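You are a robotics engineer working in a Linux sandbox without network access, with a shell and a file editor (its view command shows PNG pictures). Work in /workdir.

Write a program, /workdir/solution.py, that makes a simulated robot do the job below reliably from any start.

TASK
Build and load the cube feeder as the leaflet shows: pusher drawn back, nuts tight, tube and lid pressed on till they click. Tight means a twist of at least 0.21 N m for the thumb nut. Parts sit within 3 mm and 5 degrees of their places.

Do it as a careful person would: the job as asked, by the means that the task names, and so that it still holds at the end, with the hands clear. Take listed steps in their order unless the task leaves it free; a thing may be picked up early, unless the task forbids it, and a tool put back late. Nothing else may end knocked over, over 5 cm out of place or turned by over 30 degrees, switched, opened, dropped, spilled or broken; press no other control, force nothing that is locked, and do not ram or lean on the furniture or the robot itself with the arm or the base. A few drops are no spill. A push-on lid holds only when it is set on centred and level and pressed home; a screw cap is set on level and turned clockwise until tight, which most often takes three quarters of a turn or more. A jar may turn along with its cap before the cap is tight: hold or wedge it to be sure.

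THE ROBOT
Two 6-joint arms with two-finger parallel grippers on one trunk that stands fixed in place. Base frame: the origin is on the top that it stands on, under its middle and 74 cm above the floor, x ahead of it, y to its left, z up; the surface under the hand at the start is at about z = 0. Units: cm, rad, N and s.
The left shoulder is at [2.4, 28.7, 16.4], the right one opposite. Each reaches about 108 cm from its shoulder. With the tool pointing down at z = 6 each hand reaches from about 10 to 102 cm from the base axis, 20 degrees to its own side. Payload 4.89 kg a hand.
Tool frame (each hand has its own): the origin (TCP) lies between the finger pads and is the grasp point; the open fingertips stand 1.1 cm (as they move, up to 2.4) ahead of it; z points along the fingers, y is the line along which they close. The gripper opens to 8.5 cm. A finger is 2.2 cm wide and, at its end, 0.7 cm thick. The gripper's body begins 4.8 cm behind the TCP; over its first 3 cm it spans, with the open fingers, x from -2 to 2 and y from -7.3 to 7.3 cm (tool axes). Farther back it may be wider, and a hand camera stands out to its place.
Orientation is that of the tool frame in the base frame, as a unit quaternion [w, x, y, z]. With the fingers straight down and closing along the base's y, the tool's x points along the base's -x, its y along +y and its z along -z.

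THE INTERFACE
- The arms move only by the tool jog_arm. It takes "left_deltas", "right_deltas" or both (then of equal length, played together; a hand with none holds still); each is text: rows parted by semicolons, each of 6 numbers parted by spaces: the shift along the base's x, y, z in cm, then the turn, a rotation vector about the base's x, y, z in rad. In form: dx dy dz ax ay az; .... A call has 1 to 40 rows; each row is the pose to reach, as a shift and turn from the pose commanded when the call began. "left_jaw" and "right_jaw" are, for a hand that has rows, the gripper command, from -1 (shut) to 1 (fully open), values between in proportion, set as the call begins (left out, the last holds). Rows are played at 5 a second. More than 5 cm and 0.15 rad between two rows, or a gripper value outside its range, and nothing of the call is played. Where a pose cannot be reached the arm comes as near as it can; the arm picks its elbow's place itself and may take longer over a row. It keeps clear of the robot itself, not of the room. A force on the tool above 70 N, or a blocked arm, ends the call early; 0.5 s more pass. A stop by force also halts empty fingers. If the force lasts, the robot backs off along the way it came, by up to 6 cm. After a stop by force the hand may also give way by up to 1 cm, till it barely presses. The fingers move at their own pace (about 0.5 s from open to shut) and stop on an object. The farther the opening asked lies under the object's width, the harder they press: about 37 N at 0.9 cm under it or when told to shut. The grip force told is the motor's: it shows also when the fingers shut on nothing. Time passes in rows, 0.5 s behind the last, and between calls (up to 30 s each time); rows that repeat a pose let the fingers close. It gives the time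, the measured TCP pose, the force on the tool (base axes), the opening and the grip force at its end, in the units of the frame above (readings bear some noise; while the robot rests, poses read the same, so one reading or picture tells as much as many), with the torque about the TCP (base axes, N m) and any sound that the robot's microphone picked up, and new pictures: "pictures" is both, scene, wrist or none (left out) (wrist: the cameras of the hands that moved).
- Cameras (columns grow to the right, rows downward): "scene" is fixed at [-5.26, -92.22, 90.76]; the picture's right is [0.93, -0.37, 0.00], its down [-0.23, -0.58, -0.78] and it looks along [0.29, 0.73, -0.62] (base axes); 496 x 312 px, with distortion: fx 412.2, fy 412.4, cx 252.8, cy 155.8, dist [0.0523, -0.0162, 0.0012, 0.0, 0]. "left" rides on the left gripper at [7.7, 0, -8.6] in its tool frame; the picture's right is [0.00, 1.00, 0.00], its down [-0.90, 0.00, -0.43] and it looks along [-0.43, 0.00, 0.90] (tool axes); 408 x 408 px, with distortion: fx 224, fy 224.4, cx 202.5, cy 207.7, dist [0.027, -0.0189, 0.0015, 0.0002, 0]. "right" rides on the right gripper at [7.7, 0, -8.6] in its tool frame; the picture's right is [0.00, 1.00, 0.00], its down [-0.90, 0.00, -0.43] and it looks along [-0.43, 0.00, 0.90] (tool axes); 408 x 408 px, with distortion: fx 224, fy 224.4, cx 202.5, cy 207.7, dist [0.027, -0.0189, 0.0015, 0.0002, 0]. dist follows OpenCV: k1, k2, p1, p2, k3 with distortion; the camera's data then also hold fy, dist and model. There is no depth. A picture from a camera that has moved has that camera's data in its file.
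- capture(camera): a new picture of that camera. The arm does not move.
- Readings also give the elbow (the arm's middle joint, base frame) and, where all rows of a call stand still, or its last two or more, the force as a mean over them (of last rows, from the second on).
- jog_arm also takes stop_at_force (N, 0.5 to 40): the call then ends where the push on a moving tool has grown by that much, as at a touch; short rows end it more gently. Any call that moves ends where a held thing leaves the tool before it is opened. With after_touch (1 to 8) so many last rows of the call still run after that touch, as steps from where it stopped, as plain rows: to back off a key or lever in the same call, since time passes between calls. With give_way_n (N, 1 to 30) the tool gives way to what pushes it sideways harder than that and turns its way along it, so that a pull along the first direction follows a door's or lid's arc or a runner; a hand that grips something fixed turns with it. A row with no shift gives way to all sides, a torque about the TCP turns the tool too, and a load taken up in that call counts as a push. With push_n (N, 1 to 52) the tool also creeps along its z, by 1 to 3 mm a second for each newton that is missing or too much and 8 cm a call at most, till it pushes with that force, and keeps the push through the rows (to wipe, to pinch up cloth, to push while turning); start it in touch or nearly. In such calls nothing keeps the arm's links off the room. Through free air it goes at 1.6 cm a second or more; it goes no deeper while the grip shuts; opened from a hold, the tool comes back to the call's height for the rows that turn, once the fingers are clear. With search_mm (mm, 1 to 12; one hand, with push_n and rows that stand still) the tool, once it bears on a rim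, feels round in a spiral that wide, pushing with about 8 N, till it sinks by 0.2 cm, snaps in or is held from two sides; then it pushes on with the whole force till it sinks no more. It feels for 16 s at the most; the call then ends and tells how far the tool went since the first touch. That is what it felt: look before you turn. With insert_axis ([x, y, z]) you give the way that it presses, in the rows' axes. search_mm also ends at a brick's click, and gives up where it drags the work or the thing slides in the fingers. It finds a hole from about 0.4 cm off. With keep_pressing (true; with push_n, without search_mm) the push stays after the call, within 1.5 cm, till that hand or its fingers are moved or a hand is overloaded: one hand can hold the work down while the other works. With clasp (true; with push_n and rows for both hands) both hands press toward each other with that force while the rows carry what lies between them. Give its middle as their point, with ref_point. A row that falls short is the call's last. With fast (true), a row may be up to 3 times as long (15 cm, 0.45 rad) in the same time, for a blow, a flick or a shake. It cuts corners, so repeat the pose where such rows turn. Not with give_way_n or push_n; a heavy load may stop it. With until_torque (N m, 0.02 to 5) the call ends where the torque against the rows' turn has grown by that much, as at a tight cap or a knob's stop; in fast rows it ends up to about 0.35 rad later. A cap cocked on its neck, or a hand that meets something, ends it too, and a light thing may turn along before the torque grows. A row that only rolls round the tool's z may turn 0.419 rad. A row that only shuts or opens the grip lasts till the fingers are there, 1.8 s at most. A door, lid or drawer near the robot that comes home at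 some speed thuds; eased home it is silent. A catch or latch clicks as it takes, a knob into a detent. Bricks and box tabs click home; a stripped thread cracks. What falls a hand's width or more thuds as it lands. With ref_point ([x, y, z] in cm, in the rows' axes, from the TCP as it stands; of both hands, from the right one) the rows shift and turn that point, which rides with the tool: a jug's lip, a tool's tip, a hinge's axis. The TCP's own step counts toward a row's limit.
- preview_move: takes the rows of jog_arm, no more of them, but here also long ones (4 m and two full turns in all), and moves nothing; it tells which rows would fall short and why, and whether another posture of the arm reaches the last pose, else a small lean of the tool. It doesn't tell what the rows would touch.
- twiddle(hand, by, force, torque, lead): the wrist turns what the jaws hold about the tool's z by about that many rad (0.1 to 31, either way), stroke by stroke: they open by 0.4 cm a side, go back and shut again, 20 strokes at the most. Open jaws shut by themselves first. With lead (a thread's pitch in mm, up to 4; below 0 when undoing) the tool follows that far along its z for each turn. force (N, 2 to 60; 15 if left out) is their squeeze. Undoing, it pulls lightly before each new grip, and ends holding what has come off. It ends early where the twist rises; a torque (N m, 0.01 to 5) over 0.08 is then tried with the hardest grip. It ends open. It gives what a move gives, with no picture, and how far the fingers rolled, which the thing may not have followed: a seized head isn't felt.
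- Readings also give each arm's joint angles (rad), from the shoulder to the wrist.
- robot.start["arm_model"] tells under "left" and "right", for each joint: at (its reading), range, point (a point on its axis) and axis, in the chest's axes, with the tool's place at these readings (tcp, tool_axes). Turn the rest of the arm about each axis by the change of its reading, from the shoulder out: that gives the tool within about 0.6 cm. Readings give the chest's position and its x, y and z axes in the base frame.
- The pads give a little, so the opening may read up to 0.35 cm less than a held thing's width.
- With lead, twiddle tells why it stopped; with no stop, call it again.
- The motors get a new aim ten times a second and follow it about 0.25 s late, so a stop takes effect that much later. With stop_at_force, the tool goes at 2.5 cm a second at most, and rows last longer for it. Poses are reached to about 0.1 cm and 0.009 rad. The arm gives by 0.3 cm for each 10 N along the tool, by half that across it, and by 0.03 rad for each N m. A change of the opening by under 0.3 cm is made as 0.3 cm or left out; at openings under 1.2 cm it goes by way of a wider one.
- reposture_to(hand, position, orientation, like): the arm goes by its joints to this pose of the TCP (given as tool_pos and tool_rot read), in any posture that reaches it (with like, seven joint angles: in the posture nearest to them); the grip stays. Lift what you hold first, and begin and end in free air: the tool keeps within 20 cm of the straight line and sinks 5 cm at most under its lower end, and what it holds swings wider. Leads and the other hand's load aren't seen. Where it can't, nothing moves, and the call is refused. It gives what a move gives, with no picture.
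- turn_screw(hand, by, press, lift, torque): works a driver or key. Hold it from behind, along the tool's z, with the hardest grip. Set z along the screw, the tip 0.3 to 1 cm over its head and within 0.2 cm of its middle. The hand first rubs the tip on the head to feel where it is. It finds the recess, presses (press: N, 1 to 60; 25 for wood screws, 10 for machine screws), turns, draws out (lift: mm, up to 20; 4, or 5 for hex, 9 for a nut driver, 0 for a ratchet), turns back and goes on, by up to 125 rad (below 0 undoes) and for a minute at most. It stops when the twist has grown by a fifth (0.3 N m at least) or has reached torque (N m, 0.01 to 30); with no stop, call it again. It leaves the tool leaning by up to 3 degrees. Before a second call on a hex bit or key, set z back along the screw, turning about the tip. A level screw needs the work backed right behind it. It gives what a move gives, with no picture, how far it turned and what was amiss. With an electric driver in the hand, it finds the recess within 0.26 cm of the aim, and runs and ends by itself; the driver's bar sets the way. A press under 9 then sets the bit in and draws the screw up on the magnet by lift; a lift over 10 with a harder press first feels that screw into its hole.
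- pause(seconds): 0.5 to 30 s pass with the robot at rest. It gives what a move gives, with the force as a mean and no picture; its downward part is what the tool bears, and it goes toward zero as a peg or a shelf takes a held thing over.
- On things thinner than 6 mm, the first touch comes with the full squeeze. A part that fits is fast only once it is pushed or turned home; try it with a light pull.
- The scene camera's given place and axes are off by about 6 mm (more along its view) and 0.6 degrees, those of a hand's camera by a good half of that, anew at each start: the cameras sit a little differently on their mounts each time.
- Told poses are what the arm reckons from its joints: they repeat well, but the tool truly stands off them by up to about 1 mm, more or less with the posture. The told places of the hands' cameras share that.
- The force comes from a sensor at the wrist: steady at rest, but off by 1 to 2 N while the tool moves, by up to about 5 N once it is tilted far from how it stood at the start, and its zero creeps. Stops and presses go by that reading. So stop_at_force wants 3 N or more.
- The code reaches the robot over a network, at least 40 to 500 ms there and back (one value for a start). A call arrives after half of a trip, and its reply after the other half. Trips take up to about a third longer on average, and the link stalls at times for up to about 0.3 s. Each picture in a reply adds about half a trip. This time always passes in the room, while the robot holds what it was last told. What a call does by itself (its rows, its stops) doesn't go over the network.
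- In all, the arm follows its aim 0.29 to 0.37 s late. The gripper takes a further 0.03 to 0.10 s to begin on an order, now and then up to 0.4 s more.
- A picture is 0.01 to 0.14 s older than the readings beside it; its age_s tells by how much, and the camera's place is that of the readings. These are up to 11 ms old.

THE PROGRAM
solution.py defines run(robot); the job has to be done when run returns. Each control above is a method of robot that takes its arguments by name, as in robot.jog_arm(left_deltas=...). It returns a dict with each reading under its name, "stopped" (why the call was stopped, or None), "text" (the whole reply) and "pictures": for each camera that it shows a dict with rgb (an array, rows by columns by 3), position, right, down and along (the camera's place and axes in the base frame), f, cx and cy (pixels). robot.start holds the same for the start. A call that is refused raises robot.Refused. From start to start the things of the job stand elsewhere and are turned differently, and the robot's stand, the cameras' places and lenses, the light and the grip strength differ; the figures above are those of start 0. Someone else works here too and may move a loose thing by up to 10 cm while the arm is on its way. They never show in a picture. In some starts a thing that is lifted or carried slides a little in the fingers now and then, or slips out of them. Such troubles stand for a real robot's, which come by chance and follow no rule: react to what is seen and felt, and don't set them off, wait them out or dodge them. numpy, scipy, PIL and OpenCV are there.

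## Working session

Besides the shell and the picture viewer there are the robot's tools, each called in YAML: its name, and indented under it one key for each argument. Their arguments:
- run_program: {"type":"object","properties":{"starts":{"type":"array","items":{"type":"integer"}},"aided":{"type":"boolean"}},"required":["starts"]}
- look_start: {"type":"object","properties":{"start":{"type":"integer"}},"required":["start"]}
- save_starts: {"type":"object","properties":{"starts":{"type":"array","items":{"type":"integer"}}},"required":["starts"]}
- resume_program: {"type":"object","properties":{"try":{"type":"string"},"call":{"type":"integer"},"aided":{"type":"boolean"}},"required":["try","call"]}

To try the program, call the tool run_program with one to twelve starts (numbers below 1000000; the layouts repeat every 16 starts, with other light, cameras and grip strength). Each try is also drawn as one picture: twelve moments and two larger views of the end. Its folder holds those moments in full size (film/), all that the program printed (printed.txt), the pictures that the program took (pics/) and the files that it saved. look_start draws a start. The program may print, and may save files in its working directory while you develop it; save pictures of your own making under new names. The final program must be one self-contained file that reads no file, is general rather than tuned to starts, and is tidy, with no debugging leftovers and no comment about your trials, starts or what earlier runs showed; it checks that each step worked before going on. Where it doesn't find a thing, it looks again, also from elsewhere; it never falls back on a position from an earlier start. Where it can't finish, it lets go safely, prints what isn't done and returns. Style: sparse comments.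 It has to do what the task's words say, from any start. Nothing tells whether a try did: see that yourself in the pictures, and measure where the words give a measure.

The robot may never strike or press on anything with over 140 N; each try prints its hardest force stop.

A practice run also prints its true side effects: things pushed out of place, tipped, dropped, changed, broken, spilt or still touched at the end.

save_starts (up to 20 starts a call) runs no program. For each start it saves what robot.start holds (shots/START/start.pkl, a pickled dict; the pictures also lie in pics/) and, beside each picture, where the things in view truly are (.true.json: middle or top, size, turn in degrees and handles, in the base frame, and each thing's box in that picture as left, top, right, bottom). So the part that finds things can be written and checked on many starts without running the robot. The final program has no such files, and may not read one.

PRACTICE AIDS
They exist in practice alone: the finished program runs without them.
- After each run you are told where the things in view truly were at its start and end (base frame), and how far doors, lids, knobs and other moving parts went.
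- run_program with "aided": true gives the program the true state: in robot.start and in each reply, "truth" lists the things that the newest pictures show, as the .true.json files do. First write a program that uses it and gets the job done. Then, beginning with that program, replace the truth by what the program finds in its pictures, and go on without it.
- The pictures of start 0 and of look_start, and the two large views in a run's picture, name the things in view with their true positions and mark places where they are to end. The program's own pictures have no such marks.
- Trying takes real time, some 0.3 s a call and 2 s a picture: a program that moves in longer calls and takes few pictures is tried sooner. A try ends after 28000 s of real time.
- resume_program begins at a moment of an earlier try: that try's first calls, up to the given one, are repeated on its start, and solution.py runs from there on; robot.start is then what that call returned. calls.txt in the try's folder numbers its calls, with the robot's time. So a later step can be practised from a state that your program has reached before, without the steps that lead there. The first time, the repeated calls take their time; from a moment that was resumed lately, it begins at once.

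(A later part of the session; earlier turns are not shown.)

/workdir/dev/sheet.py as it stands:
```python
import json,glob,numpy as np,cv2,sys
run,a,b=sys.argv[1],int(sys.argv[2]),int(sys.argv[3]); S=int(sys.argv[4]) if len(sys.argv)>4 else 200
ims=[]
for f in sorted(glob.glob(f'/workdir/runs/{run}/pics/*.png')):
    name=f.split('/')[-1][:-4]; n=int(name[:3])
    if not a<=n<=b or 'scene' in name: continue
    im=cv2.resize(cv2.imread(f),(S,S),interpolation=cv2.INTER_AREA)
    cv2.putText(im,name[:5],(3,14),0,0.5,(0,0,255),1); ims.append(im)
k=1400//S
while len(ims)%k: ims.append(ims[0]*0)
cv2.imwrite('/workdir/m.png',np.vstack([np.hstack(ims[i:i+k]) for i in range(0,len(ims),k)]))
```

View /workdir/m.png

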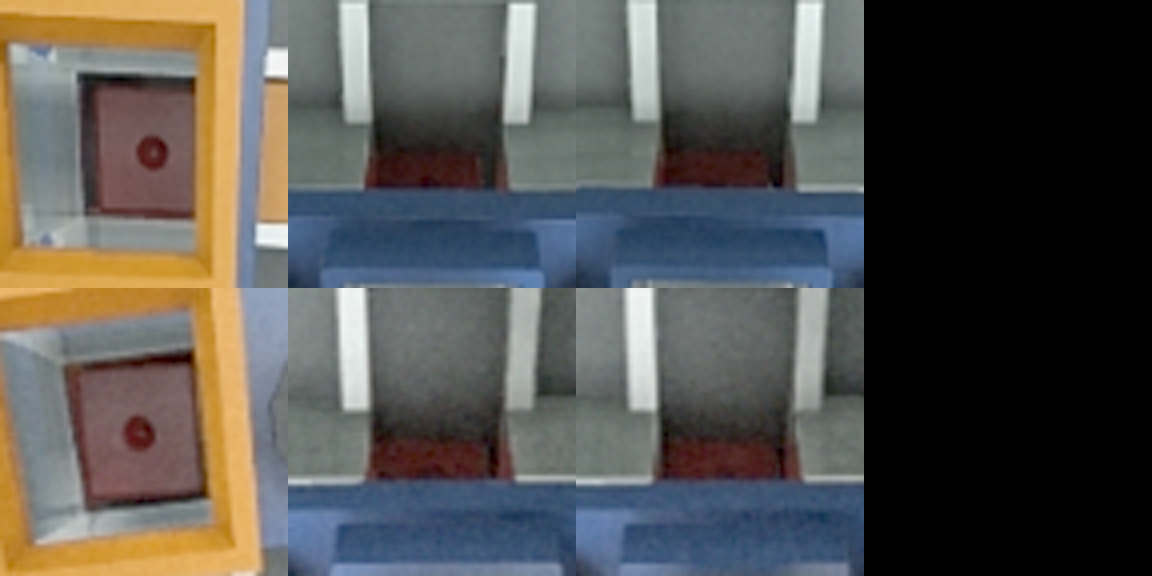

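run_program:
  starts: [170,171,172,173,174,175,176,177,178,179,180,181]

```text
start 170: the program ran to its end; ended at 835 s after 392 calls; force stops 0; side effects: none; picture: runs/055_start170/film.png
truly, at the start (base frame, cm): feeder base middle [37.0, -5.0, 3.8], turned -90.0 degrees; pusher middle [41.1, 8.3, 3.7], turned -8.0 degrees; bridge plate middle [27.9, 17.1, 2.1], turned -109.0 degrees; test cube middle [23.6, -35.1, 1.3], turned -125.0 degrees; test cube middle [38.0, -22.4, 2.5], turned -81.0 degrees; test cube middle [27.3, -17.9, 2.5], turned -5.0 degrees; thumb nut middle [26.0, 7.9, 2.0], turned -17.0 degrees; thumb nut middle [41.6, 24.0, 1.2], turned 27.0 degrees; cube tube middle [49.6, -10.1, 4.5], turned 173.0 degrees; tube lid middle [28.8, -28.4, 2.5], turned -93.0 degrees; feeder leaflet middle [63.0, -5.0, 13.3], turned -90.0 degrees; blue plug middle [54.2, 32.7, 0.7], turned -15.0 degrees; blue plug middle [50.8, 32.7, 0.7], turned -176.0 degrees; green plug middle [47.2, 32.7, 0.7], turned -5.0 degrees; green plug middle [43.7, 32.7, 0.7], turned -64.0 degrees; white plug middle [40.2, 32.7, 0.7], turned -5.0 degrees
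truly, at the end (base frame, cm): feeder base middle [37.0, -5.2, 3.8], turned -94.0 degrees; pusher middle [37.3, -1.4, 4.7], turned -94.0 degrees; bridge plate middle [36.9, -6.4, 5.8], turned -94.0 degrees; test cube middle [37.0, -6.4, 3.5], turned -150.0 degrees; test cube middle [36.9, -6.5, 6.0], turned -93.0 degrees; test cube middle [36.9, -6.4, 8.4], turned 0.0 degrees; thumb nut middle [40.9, -6.7, 6.4], turned -96.0 degrees; thumb nut middle [33.0, -6.1, 6.4], turned -136.0 degrees; cube tube middle [36.9, -6.4, 9.0], turned 176.0 degrees; tube lid middle [36.9, -6.4, 12.8], turned -94.0 degrees; white lead middle [38.5, 44.5, 0.2]; green lead middle [45.5, 44.5, 0.2]; red lead middle [31.5, 44.5, 0.2]; white plug middle [40.2, 32.7, 0.7], turned -5.0 degrees; white plug middle [36.7, 32.7, 0.7], turned -64.0 degrees; green plug middle [43.7, 32.7, 0.7], turned -64.0 degrees
Setback: the left arm was stopped: stopped in row 6 (left hand): the held thing left the tool; the commanded pose is now the measured one.
Setback: the second nut is not where it was.
The feeder is built and loaded.

start 171: the program ran to its end; ended at 822 s after 403 calls; force stops 0; side effects: none; picture: runs/055_start171/film.png
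truly, at the start (base frame, cm): feeder base middle [24.2, -2.1, 3.7], turned -170.0 degrees; pusher middle [35.0, 10.0, 3.7], turned 139.0 degrees; bridge plate middle [33.3, 22.9, 2.1], turned 159.0 degrees; test cube middle [40.4, -36.2, 1.3], turned -26.0 degrees; test cube middle [37.7, -16.5, 2.5], turned -175.0 degrees; test cube middle [24.1, -29.8, 2.5], turned 170.0 degrees; thumb nut middle [41.6, 24.0, 1.0], turned 71.0 degrees; thumb nut middle [39.1, 1.8, 2.0], turned -179.0 degrees; cube tube middle [44.7, -4.9, 4.5], turned 82.0 degrees; tube lid middle [38.2, -27.8, 2.5], turned -95.0 degrees; feeder leaflet middle [58.2, -5.1, 13.3], turned -90.0 degrees; blue plug middle [49.2, 32.7, 0.7], turned -15.0 degrees; blue plug middle [45.8, 32.7, 0.7], turned -176.0 degrees; green plug middle [42.2, 32.7, 0.7], turned -5.0 degrees; green plug middle [38.8, 32.7, 0.7], turned -64.0 degrees; white plug middle [35.2, 32.7, 0.7], turned -5.0 degrees
truly, at the end (base frame, cm): feeder base middle [24.0, -1.6, 3.7], turned -172.0 degrees; pusher middle [27.8, -1.0, 4.7], turned -172.0 degrees; bridge plate middle [22.8, -1.7, 5.7], turned -172.0 degrees; test cube middle [22.9, -1.8, 5.8], turned -173.0 degrees; test cube middle [22.7, -1.7, 8.3], turned -173.0 degrees; thumb nut middle [22.2, 2.2, 6.3], turned 23.0 degrees; thumb nut middle [23.3, -5.7, 6.3], turned 140.0 degrees; cube tube middle [22.8, -1.7, 8.9], turned 97.0 degrees; tube lid middle [22.7, -1.7, 12.7], turned -83.0 degrees; blue lead middle [47.5, 44.5, 0.2]; green plug middle [38.8, 32.7, 0.7], turned -64.0 degrees; green plug middle [42.2, 32.7, 0.7], turned -5.0 degrees; blue plug middle [45.8, 32.7, 0.7], turned -176.0 degrees; blue plug middle [49.2, 32.7, 0.7], turned -15.0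 degrees; green t-shirt middle [29.0, -59.3, 2.5], its own corners (two of the hem, then the upper outer ends) [[32.8, -60.8, 0.2], [28.7, -55.9, 3.9], [26.8, -48.6, 1.8], [34.2, -69.8, 0.1]], the middle of its top edge [17.1, -54.0, 0.5], 23% lying open
Setback: the second nut is not on its stud.
Setback: the second nut is not on its stud.
The feeder is built and loaded.

start 172: the program ran to its end; ended at 986 s after 449 calls; force stops 0; side effects: none; picture: runs/055_start172/film.png
truly, at the start (base frame, cm): feeder base middle [40.2, -2.0, 3.8], turned 146.0 degrees; pusher middle [45.3, 22.2, 3.7], turned 123.0 degrees; bridge plate middle [27.1, 27.7, 2.1], turned -118.0 degrees; test cube middle [20.1, -12.8, 1.3], turned -139.0 degrees; test cube middle [41.7, -20.0, 2.5], turned 111.0 degrees; test cube middle [24.7, -3.9, 2.5], turned -77.0 degrees; thumb nut middle [26.9, 7.8, 2.0], turned 13.0 degrees; thumb nut middle [44.9, 13.7, 2.0], turned -167.0 degrees; cube tube middle [47.3, -15.5, 4.5], turned 160.0 degrees; tube lid middle [35.6, -26.0, 2.5], turned 18.0 degrees; blue plug middle [54.2, 37.7, 0.7], turned -15.0 degrees; blue plug middle [50.8, 37.7, 0.7], turned -176.0 degrees; green plug middle [47.2, 37.7, 0.7], turned -5.0 degrees; green plug middle [43.8, 37.7, 0.7], turned -64.0 degrees; feeder leaflet middle [62.4, 0.7, 13.3], turned -89.0 degrees; white plug middle [40.2, 37.7, 0.7], turned -5.0 degrees
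truly, at the end (base frame, cm): feeder base middle [40.2, -1.9, 3.8], turned 146.0 degrees; pusher middle [43.4, -4.0, 4.7], turned 146.0 degrees; bridge plate middle [39.1, -1.2, 5.8], turned -34.0 degrees; test cube middle [39.2, -1.2, 3.5], turned 3.0 degrees; test cube middle [39.2, -1.2, 6.0], turned 56.0 degrees; test cube middle [39.2, -1.2, 8.4], turned -128.0 degrees; thumb nut middle [36.9, -4.5, 6.4], turned -22.0 degrees; thumb nut middle [41.4, 2.1, 6.4], turned 157.0 degrees; cube tube middle [39.1, -1.2, 9.0], turned 145.0 degrees; tube lid middle [39.1, -1.2, 12.8], turned -34.0 degrees; green t-shirt middle [34.0, -54.3, 2.5], its own corners (two of the hem, then the upper outer ends) [[37.8, -55.8, 0.2], [33.7, -50.9, 3.9], [31.8, -43.6, 1.8], [39.2, -64.8, 0.1]], the middle of its top edge [22.1, -49.0, 0.5], 23% lying open; white plug middle [40.2, 37.7, 0.7], turned -5.0 degrees; white plug middle [36.8, 37.7, 0.7], turned -64.0 degrees; green plug middle [43.8, 37.7, 0.7], turned -64.0 degrees; white lead middle [38.5, 49.4, 0.2]; red plug middle [33.2, 37.7, 0.7], turned -4.0 degrees
Setback: the left arm was stopped: stopped in row 13 (left hand): the held thing left the tool; the commanded pose is now the measured one.
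Setback: the red cube had shifted toward the outlet.
Setback: the red cube lies askew before the pusher.
The feeder is built and loaded.

start 173: the program ran to its end; ended at 901 s after 366 calls; force stops 0; side effects: none; picture: runs/055_start173/film.png
truly, at the start (base frame, cm): feeder base middle [36.0, -15.8, 3.8], turned -90.0 degrees; pusher middle [43.3, -1.6, 3.7], turned 68.0 degrees; test cube middle [36.7, -43.3, 2.5], turned 38.0 degrees; test cube middle [35.6, -31.0, 2.5], turned -122.0 degrees; test cube middle [27.5, -42.0, 2.5], turned 7.0 degrees; thumb nut middle [45.1, -14.8, 2.0], turned 137.0 degrees; thumb nut middle [36.6, 2.8, 2.0], turned 157.0 degrees; cube tube middle [48.4, -25.7, 4.5], turned -151.0 degrees; tube lid middle [46.3, -38.5, 2.5], turned 34.0 degrees; feeder leaflet middle [62.5, -13.4, 13.3], turned -90.0 degrees; green t-shirt middle [34.0, -69.3, 2.5], its own corners (two of the hem, then the upper outer ends) [[37.8, -70.8, 0.2], [33.8, -65.9, 3.9], [31.8, -58.6, 1.8], [39.2, -79.8, 0.1]], the middle of its top edge [22.1, -64.0, 0.5], 23% lying open; blue plug middle [54.2, 22.7, 0.7], turned -15.0 degrees; blue plug middle [50.8, 22.7, 0.7], turned -176.0 degrees; green plug middle [47.2, 22.7, 0.7], turned -5.0 degrees; feeder kit board middle [36.0, -15.8, 0.6], turned -90.0 degrees; green plug middle [43.7, 22.7, 0.7], turned -64.0 degrees
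truly, at the end (base frame, cm): feeder base middle [36.0, -15.7, 3.8], turned -89.0 degrees; pusher middle [36.0, -11.8, 4.7], turned -89.0 degrees; bridge plate middle [36.1, -16.9, 5.8], turned 91.0 degrees; test cube middle [36.1, -16.9, 3.5], turned 1.0 degrees; test cube middle [36.2, -17.0, 6.0], turned -90.0 degrees; test cube middle [36.0, -16.9, 8.4], turned 1.0 degrees; thumb nut middle [32.0, -17.0, 6.4], turned 163.0 degrees; thumb nut middle [40.0, -16.9, 6.4], turned 107.0 degrees; cube tube middle [36.1, -16.9, 9.0], turned -179.0 degrees; tube lid middle [36.1, -16.9, 12.8], turned 1.0 degrees; green t-shirt middle [34.0, -69.3, 2.5], its own corners (two of the hem, then the upper outer ends) [[37.8, -70.8, 0.2], [33.8, -65.9, 3.9], [31.8, -58.6, 1.8], [39.2, -79.8, 0.1]], the middle of its top edge [22.1, -64.0, 0.5], 23% lying open; red plug middle [29.7, 22.7, 0.7], turned -84.0 degrees; yellow plug middle [26.2, 22.7, 0.7], turned -42.0 degrees; yellow plug middle [22.7, 22.7, 0.7], turned -11.0 degrees; feeder kit board middle [36.0, -15.7, 0.6], turned -90.0 degrees; feeder leaflet middle [62.5, -13.4, 13.3], turned -90.0 degrees
Setback: the red cube lies askew before the pusher.
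The feeder is built and loaded.

start 174: the program ran to its end; ended at 750 s after 354 calls; force stops 0; side effects: none; picture: runs/055_start174/film.png
truly, at the start (base frame, cm): feeder base middle [38.3, -0.9, 3.8], turned 141.0 degrees; pusher middle [40.3, 14.4, 3.7], turned -158.0 degrees; bridge plate middle [26.8, 21.6, 2.1], turned 82.0 degrees; test cube middle [43.2, -28.6, 2.5], turned 25.0 degrees; test cube middle [33.9, -16.1, 2.5], turned -84.0 degrees; test cube middle [27.8, -34.2, 1.3], turned 38.0 degrees; thumb nut middle [24.4, -1.0, 2.0], turned -168.0 degrees; thumb nut middle [23.8, 6.5, 2.0], turned -77.0 degrees; cube tube middle [41.7, -14.6, 4.5], turned -106.0 degrees; tube lid middle [25.5, -25.2, 2.5], turned -119.0 degrees; feeder leaflet middle [60.4, -6.1, 13.3], turned -88.0 degrees; blue plug middle [54.2, 32.7, 0.7], turned -15.0 degrees; blue plug middle [50.8, 32.7, 0.7], turned -176.0 degrees; green plug middle [47.2, 32.7, 0.7], turned -5.0 degrees; green plug middle [43.8, 32.7, 0.7], turned -64.0 degrees; white plug middle [40.2, 32.7, 0.7], turned -5.0 degrees
truly, at the end (base frame, cm): feeder base middle [38.2, -0.8, 3.8], turned 141.0 degrees; pusher middle [41.2, -3.3, 4.7], turned 141.0 degrees; bridge plate middle [37.4, 0.0, 5.8], turned 141.0 degrees; test cube middle [37.4, -0.1, 6.0], turned -132.0 degrees; thumb nut middle [39.8, 3.1, 6.4], turned 153.0 degrees; thumb nut middle [34.8, -3.1, 6.4], turned -115.0 degrees; cube tube middle [37.4, 0.0, 9.0], turned -129.0 degrees; tube lid middle [37.4, 0.0, 12.8], turned -130.0 degrees; white lead middle [38.5, 44.4, 0.2]; green lead middle [45.5, 44.4, 0.2]; red lead middle [31.5, 44.5, 0.2]; white plug middle [40.2, 32.7, 0.7],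 turned -5.0 degrees; white plug middle [36.8, 32.7, 0.7], turned -64.0 degrees; green plug middle [43.8, 32.7, 0.7], turned -64.0 degrees; green t-shirt middle [34.0, -59.3, 2.5], its own corners (two of the hem, then the upper outer ends) [[37.8, -60.8, 0.2], [33.7, -55.9, 3.9], [31.8, -48.6, 1.8], [39.2, -69.8, 0.1]], the middle of its top edge [22.1, -54.0, 0.5], 23% lying open; red plug middle [33.2, 32.7, 0.7], turned -4.0 degrees
Setback: the tube is not where it was.
Setback: the red cube had shifted toward the outlet.
The feeder is built and loaded.

start 175: the program ran to its end; ended at 763 s after 387 calls; force stops 0; side effects: none; picture: runs/055_start175/film.png
truly, at the start (base frame, cm): feeder base middle [37.0, -4.3, 3.8], turned -90.0 degrees; pusher middle [46.5, 14.6, 3.7], turned -26.0 degrees; bridge plate middle [28.7, 16.7, 2.1], turned -169.0 degrees; test cube middle [26.6, -29.2, 2.5], turned -24.0 degrees; test cube middle [45.6, -22.9, 2.5], turned 54.0 degrees; test cube middle [42.2, -30.5, 2.5], turned 40.0 degrees; thumb nut middle [25.2, 0.6, 2.0], turned 56.0 degrees; thumb nut middle [46.4, 7.0, 2.0], turned 44.0 degrees; cube tube middle [47.0, -2.5, 4.5], turned 71.0 degrees; tube lid middle [34.7, -33.5, 2.1], turned 0.0 degrees; blue plug middle [54.2, 32.7, 0.7], turned -15.0 degrees; blue plug middle [50.8, 32.7, 0.7], turned -176.0 degrees; green plug middle [47.2, 32.7, 0.7], turned -5.0 degrees; green plug middle [43.8, 32.7, 0.7], turned -64.0 degrees; feeder leaflet middle [62.9, -9.6, 13.3], turned -92.0 degrees; white plug middle [40.2, 32.7, 0.7], turned -5.0 degrees
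truly, at the end (base frame, cm): feeder base middle [36.9, -4.2, 3.8], turned -91.0 degrees; pusher middle [36.9, -0.3, 4.7], turned -91.0 degrees; bridge plate middle [36.9, -5.4, 5.8], turned 89.0 degrees; test cube middle [36.8, -5.5, 3.5], turned 0.0 degrees; test cube middle [36.8, -5.3, 8.4], turned -1.0 degrees; thumb nut middle [40.9, -5.5, 6.4], turned 15.0 degrees; thumb nut middle [32.9, -5.3, 6.4], turned -78.0 degrees; cube tube middle [36.9, -5.4, 9.0], turned 89.0 degrees; tube lid middle [36.9, -5.4, 12.8], turned -1.0 degrees; green t-shirt middle [34.0, -59.3, 2.5], its own corners (two of the hem, then the upper outer ends) [[37.8, -60.8, 0.2], [33.7, -55.9, 3.9], [31.8, -48.6, 1.8], [39.2, -69.8, 0.1]], the middle of its top edge [22.1, -54.0, 0.5], 23% lying open
Setback: the red cube had shifted toward the outlet.
The feeder is built and loaded.

start 176: the program ran to its end; ended at 733 s after 368 calls; force stops 0; side effects: none; picture: runs/055_start176/film.png
truly, at the start (base frame, cm): feeder base middle [37.6, -0.9, 3.8], turned -92.0 degrees; pusher middle [35.8, 15.8, 3.7], turned 96.0 degrees; bridge plate middle [26.9, 4.2, 2.1], turned -175.0 degrees; test cube middle [53.2, -26.0, 1.3], turned 178.0 degrees; test cube middle [45.4, -21.3, 2.5], turned 41.0 degrees; test cube middle [24.8, -16.1, 2.5], turned 78.0 degrees; thumb nut middle [27.5, 15.7, 2.0], turned -2.0 degrees; thumb nut middle [26.8, 22.3, 2.0], turned 45.0 degrees; cube tube middle [48.9, -3.5, 4.5], turned -125.0 degrees; tube lid middle [30.5, -26.4, 2.5], turned -29.0 degrees; feeder leaflet middle [63.1, 2.7, 13.3], turned -90.0 degrees; blue plug middle [54.2, 37.7, 0.7], turned -15.0 degrees; blue plug middle [50.8, 37.7, 0.7],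 turned -176.0 degrees; green plug middle [47.2, 37.7, 0.7], turned -5.0 degrees; feeder kit board middle [37.6, -0.9, 0.6], turned -92.0 degrees; green plug middle [43.8, 37.7, 0.7], turned -64.0 degrees
truly, at the end (base frame, cm): feeder base middle [37.5, -0.9, 3.8], turned -93.0 degrees; pusher middle [37.6, 3.0, 4.7], turned -93.0 degrees; bridge plate middle [37.4, -2.0, 5.8], turned -93.0 degrees; test cube middle [37.4, -2.1, 6.0], turned -3.0 degrees; test cube middle [37.4, -2.1, 8.4], turned 88.0 degrees; thumb nut middle [33.4, -1.9, 6.4], turned -47.0 degrees; thumb nut middle [41.4, -2.3, 6.4], turned 16.0 degrees; cube tube middle [37.4, -2.0, 9.0], turned -92.0 degrees; tube lid middle [37.4, -2.0, 12.8], turned -2.0 degrees; green t-shirt middle [34.0, -54.3, 2.5], its own corners (two of the hem, then the upper outer ends) [[37.8, -55.8, 0.2], [33.7, -50.9, 3.9], [31.8, -43.6, 1.8], [39.2, -64.8, 0.1]], the middle of its top edge [22.1, -49.0, 0.5], 23% lying open; white plug middle [40.2, 37.7, 0.7], turned -5.0 degrees; white plug middle [36.8, 37.7, 0.7], turned -64.0 degrees; green plug middle [43.8, 37.7, 0.7], turned -64.0 degrees; white lead middle [38.5, 49.4, 0.2]; red plug middle [33.2, 37.7, 0.7], turned -4.0 degrees; green lead middle [45.5, 49.4, 0.2]
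Setback: the first nut has moved.
Setback: the lid did not go in.
The feeder is built and loaded.

start 177: the program ran to its end; ended at 834 s after 354 calls; force stops 0; side effects: none; picture: runs/055_start177/film.png
truly, at the start (base frame, cm): feeder base middle [37.0, -10.0, 3.8], turned -90.0 degrees; pusher middle [28.8, 9.8, 3.7], turned 129.0 degrees; bridge plate middle [29.8, 20.3, 1.8], turned 139.0 degrees; test cube middle [30.4, -22.2, 2.5], turned -120.0 degrees; test cube middle [44.0, -21.6, 2.5], turned 99.0 degrees; test cube middle [32.6, -28.6, 2.5], turned -6.0 degrees; thumb nut middle [24.7, -3.0, 2.0], turned -82.0 degrees; thumb nut middle [45.7, -7.7, 2.0], turned 11.0 degrees; cube tube middle [47.4, -15.7, 4.5], turned 27.0 degrees; tube lid middle [51.1, -36.2, 2.1], turned 14.0 degrees; feeder leaflet middle [63.0, -10.0, 13.3], turned -90.0 degrees; blue plug middle [54.2, 27.7, 0.7], turned -15.0 degrees; blue plug middle [50.8, 27.7, 0.7], turned -176.0 degrees; green plug middle [47.2, 27.7, 0.7], turned -5.0 degrees; green plug middle [43.7, 27.7, 0.7], turned -64.0 degrees; white plug middle [40.2, 27.7, 0.7], turned -5.0 degrees
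truly, at the end (base frame, cm): feeder base middle [37.0, -9.9, 3.8], turned -90.0 degrees; pusher middle [37.0, -6.0, 4.7], turned -90.0 degrees; bridge plate middle [37.0, -11.1, 5.8], turned 90.0 degrees; test cube middle [37.0, -11.3, 3.5], turned -180.0 degrees; test cube middle [36.9, -11.1, 6.0], turned -1.0 degrees; test cube middle [37.0, -11.1, 8.4], turned -2.0 degrees; thumb nut middle [33.0, -11.1, 6.4], turned -136.0 degrees; thumb nut middle [41.0, -11.1, 6.4], turned -48.0 degrees; cube tube middle [37.0, -11.1, 9.0], turned 0.0 degrees; tube lid middle [37.0, -11.1, 12.8], turned -90.0 degrees; white lead middle [38.5, 39.5, 0.2]; green lead middle [45.5, 39.5, 0.2]; red lead middle [31.5, 39.5, 0.2]; blue lead middle [52.5, 39.5, 0.2]; white plug middle [40.2, 27.7, 0.7], turned -5.0 degrees; white plug middle [36.7, 27.7, 0.7], turned -64.0 degrees
Setback: the red cube had shifted toward the outlet.
Setback: the lid has moved.
Setback: the right arm was stopped: stopped in row 8 (right hand): the arm was blocked (hand on something outside); the commanded pose is now the measured one.
The feeder is built and loaded.

start 178: the program ran to its end; ended at 709 s after 344 calls; force stops 0; side effects: none; picture: runs/055_start178/film.png
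truly, at the start (base frame, cm): feeder base middle [28.7, -5.6, 3.8], turned 26.0 degrees; pusher middle [44.4, 22.0, 3.7], turned -37.0 degrees; bridge plate middle [26.4, 18.2, 2.1], turned 23.0 degrees; test cube middle [47.9, -30.5, 2.5], turned -106.0 degrees; test cube middle [38.4, -20.6, 2.5], turned -61.0 degrees; test cube middle [40.7, -28.7, 2.5], turned 106.0 degrees; thumb nut middle [40.7, 15.1, 2.0], turned -73.0 degrees; thumb nut middle [34.8, 12.5, 2.0], turned -64.0 degrees; cube tube middle [46.8, -8.3, 4.5], turned -3.0 degrees; tube lid middle [23.5, -19.5, 2.2], turned 138.0 degrees; feeder leaflet middle [63.0, -5.0, 13.3], turned -90.0 degrees; blue plug middle [54.2, 32.7, 0.7], turned -15.0 degrees; blue plug middle [50.8, 32.7, 0.7], turned -176.0 degrees; green plug middle [47.2, 32.7, 0.7], turned -5.0 degrees; green plug middle [43.8, 32.7, 0.7], turned -64.0 degrees; white plug middle [40.2, 32.7, 0.7], turned -5.0 degrees
truly, at the end (base frame, cm): feeder base middle [28.7, -5.7, 3.8], turned 27.0 degrees; pusher middle [25.3, -7.5, 4.7], turned 27.0 degrees; bridge plate middle [29.7, -5.2, 5.8], turned 27.0 degrees; test cube middle [29.7, -5.1, 3.5], turned -65.0 degrees; test cube middle [29.8, -5.2, 5.9], turned -62.0 degrees; test cube middle [29.7, -5.1, 8.4], turned 118.0 degrees; thumb nut middle [31.6, -8.7, 6.4], turned -138.0 degrees; thumb nut middle [28.0, -1.6, 6.4], turned -139.0 degrees; cube tube middle [29.7, -5.2, 9.0], turned 27.0 degrees; tube lid middle [29.7, -5.2, 12.8], turned -154.0 degrees; white lead middle [38.5, 44.4, 0.2]; green lead middle [45.5, 44.4, 0.2]; red lead middle [31.5, 44.5, 0.2]; white plug middle [40.2, 32.7, 0.7], turned -5.0 degrees; white plug middle [36.8, 32.7, 0.7], turned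 -64.0 degrees; green plug middle [43.8, 32.7, 0.7], turned -64.0 degrees
The feeder is built and loaded.

start 179: the program ran to its end; ended at 876 s after 428 calls; force stops 0; side effects: none; picture: runs/055_start179/film.png
truly, at the start (base frame, cm): feeder base middle [42.0, 2.5, 3.8], turned 178.0 degrees; pusher middle [28.4, 2.4, 3.7], turned 87.0 degrees; bridge plate middle [24.0, 22.7, 1.7], turned -40.0 degrees; test cube middle [40.3, -35.8, 1.3], turned 17.0 degrees; test cube middle [51.9, -22.1, 1.3], turned 83.0 degrees; test cube middle [30.4, -32.9, 2.5], turned -43.0 degrees; thumb nut middle [38.5, 14.7, 2.0], turned -72.0 degrees; thumb nut middle [43.9, 24.2, 1.0], turned -16.0 degrees; cube tube middle [34.4, -23.4, 4.5], turned 126.0 degrees; tube lid middle [23.1, -29.1, 2.3], turned -110.0 degrees; feeder leaflet middle [63.0, -5.0, 13.3], turned -90.0 degrees; blue plug middle [50.8, 32.7, 0.7], turned -176.0 degrees; blue plug middle [54.2, 32.7, 0.7], turned -15.0 degrees; green plug middle [47.2, 32.7, 0.7], turned -5.0 degrees; green plug middle [43.8, 32.7, 0.7], turned -64.0 degrees; white plug middle [40.2, 32.7, 0.7], turned -5.0 degrees
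truly, at the end (base frame, cm): feeder base middle [42.0, 2.4, 3.8], turned 178.0 degrees; pusher middle [45.9, 2.2, 4.7], turned 178.0 degrees; bridge plate middle [40.9, 2.5, 5.8], turned -2.0 degrees; test cube middle [40.9, 2.4, 3.5], turned 88.0 degrees; test cube middle [40.8, 2.4, 5.9], turned 87.0 degrees; thumb nut middle [40.7, -1.5, 6.4], turned -50.0 degrees; thumb nut middle [41.0, 6.5, 6.4], turned -48.0 degrees; cube tube middle [40.9, 2.5, 9.0], turned 88.0 degrees; tube lid middle [40.9, 2.5, 12.8], turned -91.0 degrees; white lead middle [38.5, 44.4, 0.2]; green lead middle [45.5, 44.4, 0.2]; red lead middle [31.5, 44.5, 0.2]; white plug middle [40.2, 32.7, 0.7], turned -5.0 degrees; white plug middle [36.8, 32.7, 0.7], turned -64.0 degrees; green plug middle [43.8, 32.7, 0.7], turned -64.0 degrees; green t-shirt middle [34.0, -59.3, 2.5], its own corners (two of the hem, then the upper outer ends) [[37.8, -60.8, 0.2], [33.7, -55.9, 3.9], [31.8, -48.6, 1.8], [39.2, -69.8, 0.1]], the middle of its top edge [22.1, -54.0, 0.5], 23% lying open
Setback: the red cube lies askew before the pusher.
The feeder is built and loaded.

start 180: the program ran to its end; ended at 864 s after 412 calls; force stops 0; side effects: none; picture: runs/055_start180/film.png
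truly, at the start (base frame, cm): feeder base middle [37.0, -5.0, 3.8], turned -90.0 degrees; pusher middle [45.5, 13.5, 3.7], turned -26.0 degrees; bridge plate middle [23.6, 18.6, 2.0], turned -80.0 degrees; test cube middle [21.3, -30.6, 1.3], turned 90.0 degrees; test cube middle [45.4, -24.8, 2.5], turned -40.0 degrees; test cube middle [26.3, -9.1, 2.5], turned 137.0 degrees; thumb nut middle [24.7, 5.9, 2.0], turned 166.0 degrees; thumb nut middle [33.7, 23.8, 1.3], turned 4.0 degrees; cube tube middle [49.1, -6.9, 4.5], turned -69.0 degrees; tube lid middle [50.8, -32.6, 2.1], turned -151.0 degrees; feeder leaflet middle [63.3, -6.4, 13.3], turned -91.0 degrees; feeder kit board middle [37.0, -5.0, 0.6], turned -90.0 degrees; blue plug middle [54.2, 32.7, 0.7], turned -15.0 degrees; blue plug middle [50.8, 32.7, 0.7], turned -176.0 degrees; green plug middle [47.2, 32.7, 0.7], turned -5.0 degrees; green plug middle [43.8, 32.7, 0.7], turned -64.0 degrees
truly, at the end (base frame, cm): feeder base middle [36.9, -4.9, 3.8], turned -90.0 degrees; pusher middle [37.0, -1.0, 4.7], turned -90.0 degrees; bridge plate middle [36.9, -6.0, 5.8], turned -90.0 degrees; test cube middle [36.8, -5.9, 6.0], turned -1.0 degrees; test cube middle [36.8, -6.0, 8.4], turned 91.0 degrees; thumb nut middle [40.9, -6.1, 6.4], turned 103.0 degrees; thumb nut middle [32.9, -6.1, 6.4], turned -47.0 degrees; cube tube middle [36.9, -6.0, 9.0], turned -91.0 degrees; tube lid middle [36.9, -6.0, 12.8], turned 180.0 degrees; green lead middle [45.5, 44.4, 0.2]; white plug middle [40.2, 32.7, 0.7], turned -5.0 degrees; white plug middle [36.8, 32.7, 0.7], turned -64.0 degrees; green plug middle [43.8, 32.7, 0.7], turned -64.0 degrees; green t-shirt middle [34.0, -59.3, 2.5], its own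 corners (two of the hem, then the upper outer ends) [[37.8, -60.8, 0.2], [33.7, -55.9, 3.9], [31.8, -48.6, 1.8], [39.2, -69.8, 0.1]], the middle of its top edge [22.1, -54.0, 0.5], 23% lying open; red plug middle [33.2, 32.7, 0.7], turned -4.0 degrees; green plug middle [47.2, 32.7, 0.7], turned -5.0 degrees
Setback: the left arm was stopped: stopped in row 7 (left hand): the held thing left the tool; the commanded pose is now the measured one.
Setback: the red cube had shifted toward the outlet.
The feeder is built and loaded.

start 181: the program ran to its end; ended at 807 s after 389 calls; force stops 0; side effects: none; picture: runs/055_start181/film.png
truly, at the start (base frame, cm): feeder base middle [37.0, -15.0, 3.8], turned -90.0 degrees; pusher middle [39.6, 7.2, 3.7], turned -127.0 degrees; bridge plate middle [30.2, 16.1, 0.9], turned 96.0 degrees; test cube middle [31.9, -42.8, 2.5], turned -92.0 degrees; test cube middle [48.2, -11.5, 2.5], turned -63.0 degrees; test cube middle [44.0, -42.1, 2.5], turned 25.0 degrees; thumb nut middle [25.9, -4.8, 2.0], turned 16.0 degrees; cube tube middle [46.8, -2.8, 4.5], turned -85.0 degrees; tube lid middle [50.1, -42.0, 2.2], turned 100.0 degrees; blue plug middle [54.2, 22.7, 0.7], turned -15.0 degrees; blue plug middle [50.8, 22.7, 0.7], turned -176.0 degrees; green plug middle [47.2, 22.7, 0.7], turned -5.0 degrees; green plug middle [43.8, 22.7, 0.7], turned -64.0 degrees; feeder leaflet middle [63.0, -14.2, 13.3], turned -91.0 degrees; white plug middle [40.2, 22.7, 0.7], turned -5.0 degrees; white plug middle [36.8, 22.7, 0.7], turned -64.0 degrees
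truly, at the end (base frame, cm): feeder base middle [37.0, -14.8, 3.8], turned -90.0 degrees; pusher middle [37.1, -11.0, 4.7], turned -90.0 degrees; bridge plate middle [37.0, -16.0, 5.8], turned 90.0 degrees; test cube middle [37.0, -16.0, 3.5], turned -91.0 degrees; test cube middle [37.1, -16.0, 6.0], turned -89.0 degrees; test cube middle [37.1, -16.1, 8.4], turned 0.0 degrees; thumb nut middle [41.0, -16.0, 6.4], turned -45.0 degrees; thumb nut middle [33.0, -16.0, 6.4], turned 102.0 degrees; cube tube middle [37.0, -16.0, 9.0], turned -89.0 degrees; tube lid middle [37.0, -16.0, 12.8], turned 90.0 degrees; white lead middle [38.5, 34.4, 0.2]; green lead middle [45.5, 34.4, 0.2]; red lead middle [31.5, 34.5, 0.2]; blue lead middle [52.5, 34.5, 0.2]; yellow lead middle [24.5, 34.4, 0.2]; white plug middle [40.2, 22.7, 0.7], turned -5.0 degrees
Setback: the red cube had shifted toward the outlet.
The feeder is built and loaded.
```

```bash
cd /workdir/dev && tail -75 ../runs/055_start177/calls.txt | tr '\n' ';' | cut -c1-2500; python3 sheet.py 055_start177 325 420 233
```

```text
280 668.1 s capture;281 672.9 s jog_arm;282 673.2 s capture;283 677.9 s jog_arm;284 678.3 s capture;285 681.7 s jog_arm;286 682.0 s capture;287 684.5 s jog_arm;288 684.9 s capture;289 689.6 s jog_arm;290 689.9 s capture;291 692.6 s jog_arm;292 694.4 s jog_arm;293 696.1 s jog_arm;294 697.8 s jog_arm;295 700.9 s jog_arm;296 701.2 s capture;297 703.0 s jog_arm;298 704.2 s jog_arm;299 705.4 s jog_arm;300 707.8 s jog_arm;301 710.0 s jog_arm;302 711.4 s jog_arm;303 713.0 s jog_arm;304 714.7 s jog_arm;305 717.0 s jog_arm;306 717.3 s capture;307 719.2 s jog_arm;308 719.5 s capture;309 724.2 s jog_arm;310 724.5 s capture;311 729.5 s jog_arm;312 729.8 s capture;313 734.2 s jog_arm;314 734.5 s capture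;315 736.8 s jog_arm;316 737.1 s capture;317 747.9 s jog_arm;318 748.2 s capture;319 750.1 s jog_arm;320 754.5 s jog_arm;321 754.8 s capture;322 758.4 s jog_arm;323 761.4 s jog_arm;324 761.7 s capture;325 767.3 s jog_arm;326 767.7 s capture;327 771.5 s jog_arm;328 771.8 s capture;329 779.5 s jog_arm;330 779.8 s capture;331 782.9 s jog_arm;332 784.5 s jog_arm;333 786.8 s jog_arm;334 788.5 s jog_arm;335 795.6 s jog_arm;336 795.9 s capture;337 797.8 s jog_arm;338 799.0 s jog_arm;339 800.7 s jog_arm;340 802.7 s jog_arm;341 807.4 s jog_arm;342 810.0 s jog_arm;343 811.2 s jog_arm;344 813.2 s jog_arm;345 815.0 s jog_arm;346 818.7 s jog_arm;347 819.0 s capture;348 821.3 s jog_arm;349 821.6 s capture;350 826.0 s jog_arm;351 826.3 s capture;352 828.4 s jog_arm;353 828.7 s capture;354 833.9 s jog_arm;
```

View /workdir/m.png

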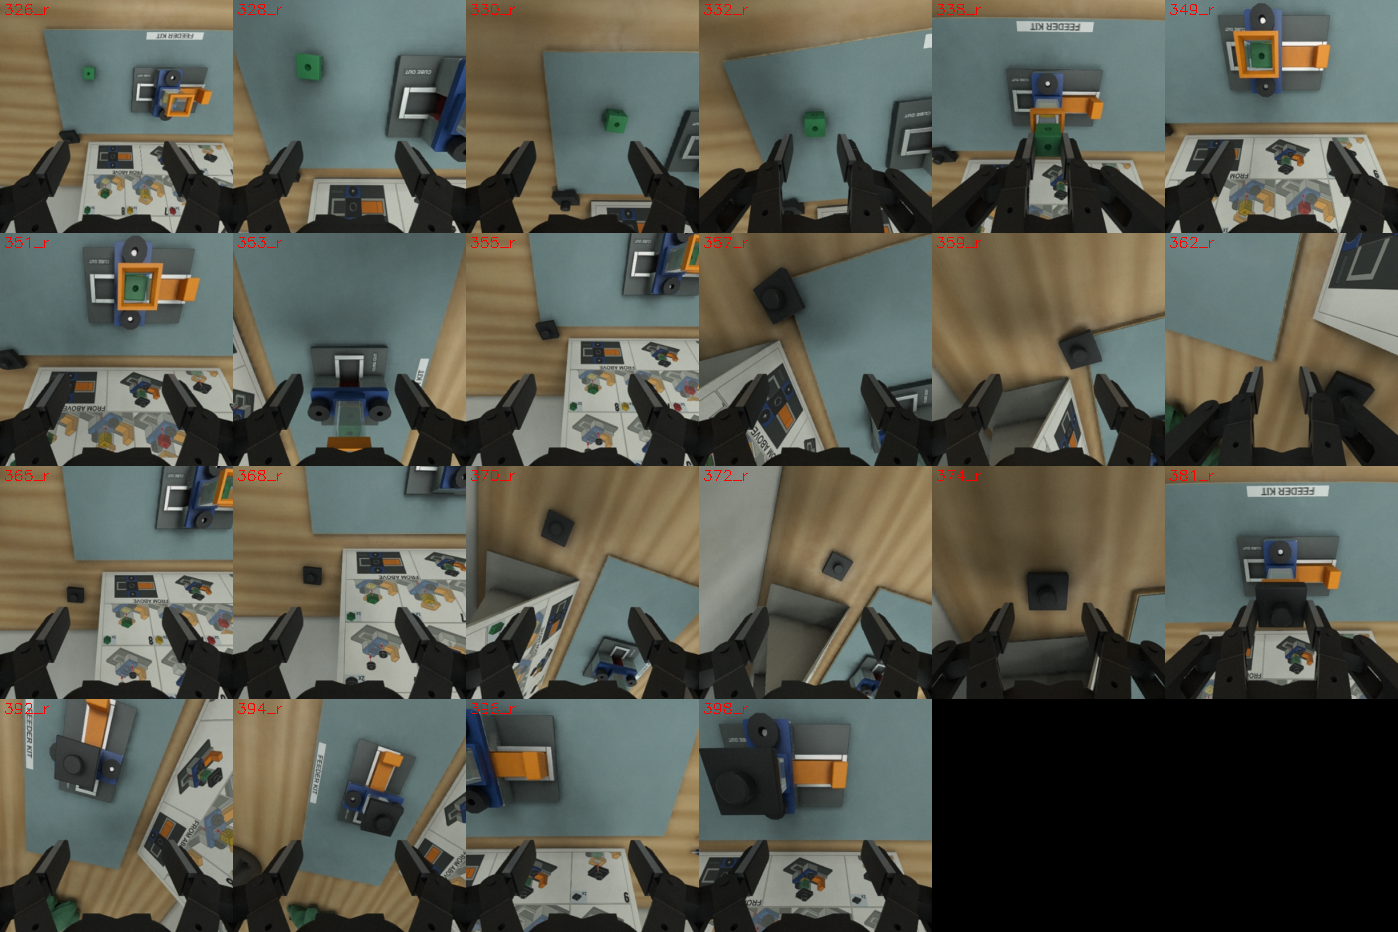

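```bash
cd /workdir/dev && cat > ../solution.py <<'E'
def run(robot):
    s=robot.start
    print(s['text'][:1500])
    for c in ('scene','right','left'): robot.capture(camera=c)
E
```

```text
(no output)
```

resume_program:
  try: "055_start177"
  call: 322

```text
start 177: the program ran to its end; ended at 760 s after 3 calls; force stops 0; side effects: none; picture: runs/056_start177/film.png
truly, at the start (base frame, cm): feeder base middle [37.0, -10.0, 3.8], turned -90.0 degrees; pusher middle [28.8, 9.8, 3.7], turned 129.0 degrees; bridge plate middle [29.8, 20.3, 1.8], turned 139.0 degrees; test cube middle [30.4, -22.2, 2.5], turned -120.0 degrees; test cube middle [44.0, -21.6, 2.5], turned 99.0 degrees; test cube middle [32.6, -28.6, 2.5], turned -6.0 degrees; thumb nut middle [24.7, -3.0, 2.0], turned -82.0 degrees; thumb nut middle [45.7, -7.7, 2.0], turned 11.0 degrees; cube tube middle [47.4, -15.7, 4.5], turned 27.0 degrees; tube lid middle [51.1, -36.2, 2.1], turned 14.0 degrees; feeder leaflet middle [63.0, -10.0, 13.3], turned -90.0 degrees; blue plug middle [54.2, 27.7, 0.7], turned -15.0 degrees; blue plug middle [50.8, 27.7, 0.7], turned -176.0 degrees; green plug middle [47.2, 27.7, 0.7], turned -5.0 degrees; green plug middle [43.7, 27.7, 0.7], turned -64.0 degrees; white plug middle [40.2, 27.7, 0.7], turned -5.0 degrees
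truly, at the end (base frame, cm): feeder base middle [37.0, -9.9, 3.8], turned -90.0 degrees; pusher middle [37.0, -6.0, 4.7], turned -90.0 degrees; bridge plate middle [37.0, -11.2, 5.8], turned 90.0 degrees; test cube middle [36.9, -11.1, 8.4], turned -2.0 degrees; thumb nut middle [33.0, -11.1, 6.4], turned -136.0 degrees; thumb nut middle [41.0, -11.1, 6.4], turned -48.0 degrees; cube tube middle [37.0, -11.2, 9.0], turned 0.0 degrees; tube lid middle [60.5, -39.3, 1.3], turned -6.0 degrees; white lead middle [38.5, 39.5, 0.2]; green lead middle [45.5, 39.5, 0.2]; red lead middle [31.5, 39.5, 0.2]; blue lead middle [52.5, 39.5, 0.2]; feeder leaflet middle [63.0, -10.0, 13.3], turned -90.0 degrees; white plug middle [40.2, 27.7, 0.7], turned -5.0 degrees; white plug middle [36.7, 27.7, 0.7], turned -64.0 degrees; green plug middle [43.7, 27.7, 0.7], turned -64.0 degrees
time: 758.4
left_tool_pos: [39.97, 43.96, 30.04]
left_tool_rot: [0.0, 0.0, 1.0, -0.002]
left_force: [0.6, -0.3, 0.6]
left_ft_torque: [0.08, 0.07, 0.01]
left_grip_width: 8.53
left_finger_force: 0.0
left_joint angles: [-0.464, -0.435, 0.0, 2.023, 1.587, 1.567, -0.466]
left_elbow: [-9.7, 33.41, 55.01]
right_tool_pos: [63.17, -33.82, 30.91]
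right_tool_rot: [-0.144, 0.162, 0.976, -0.037]
right_force: [0.7, -1.3, -1.1]
right_ft_torque: [0.19, 0.14, -0.07]
right_grip_width: 8.53
right_finger_force: 0.0
right_joint angles: [-0.072, 0.353, 0.0, 1.201, 1.258, 1.618, 0.264]
right_elbow: [20.7, -42.4, 56.3]
right joints allow a turn about the tool's z of: [2.793, -3.316]
the right wrist leant on something, up to 232 N
chest position: [0.0, 0.01, 16.39]
chest axes: [[1.0, 0.0001, 0.0003], [-0.0001, 1.0, 0.0], [-0.0003, 0.0, 1.0]]
hardest press of base, trunk or arm so far: 33 N
stops so far: 1
stopped in row 8 (right hand): the arm was blocked (hand on something outside); the commanded pose is now the measured one
```

```bash
cd /workdir/dev && cp final_e.py ../solution.py; ls ../runs/056_start177/pics; python3 - <<'E'
import cv2,glob,numpy as np
fs=sorted(glob.glob('/workdir/runs/056_start177/pics/*.png')); print(fs)
sc=[f for f in fs if 'scene' in f][-1]; r=[f for f in fs if 'right' in f][-1]; l=[f for f in fs if 'left' in f][-1]
a=cv2.resize(cv2.imread(sc),None,fx=2,fy=2,interpolation=cv2.INTER_CUBIC); b=cv2.resize(cv2.imread(r),(312,312)); c=cv2.resize(cv2.imread(l),(312,312))
cv2.imwrite('/workdir/m.png',np.hstack([a,np.vstack([b,c])]))
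E
grep -l "leant\|blocked" ../runs/*/printed.txt ../runs/*/log.txt 2>/dev/null; grep -h "hardest press" ../runs/*/log.txt | sed 's/.*\(hardest press[^,}]*\).*/\1/' | sort | uniq -c | sort -rn | head
```

```text
368_scene.json
368_scene.png
369_right.json
369_right.png
370_left.json
370_left.png
['/workdir/runs/056_start177/pics/368_scene.png', '/workdir/runs/056_start177/pics/369_right.png', '/workdir/runs/056_start177/pics/370_left.png']
../runs/055_start177/printed.txt
../runs/056_start177/printed.txt
../runs/022_start9/log.txt
../runs/027_start14/log.txt
```

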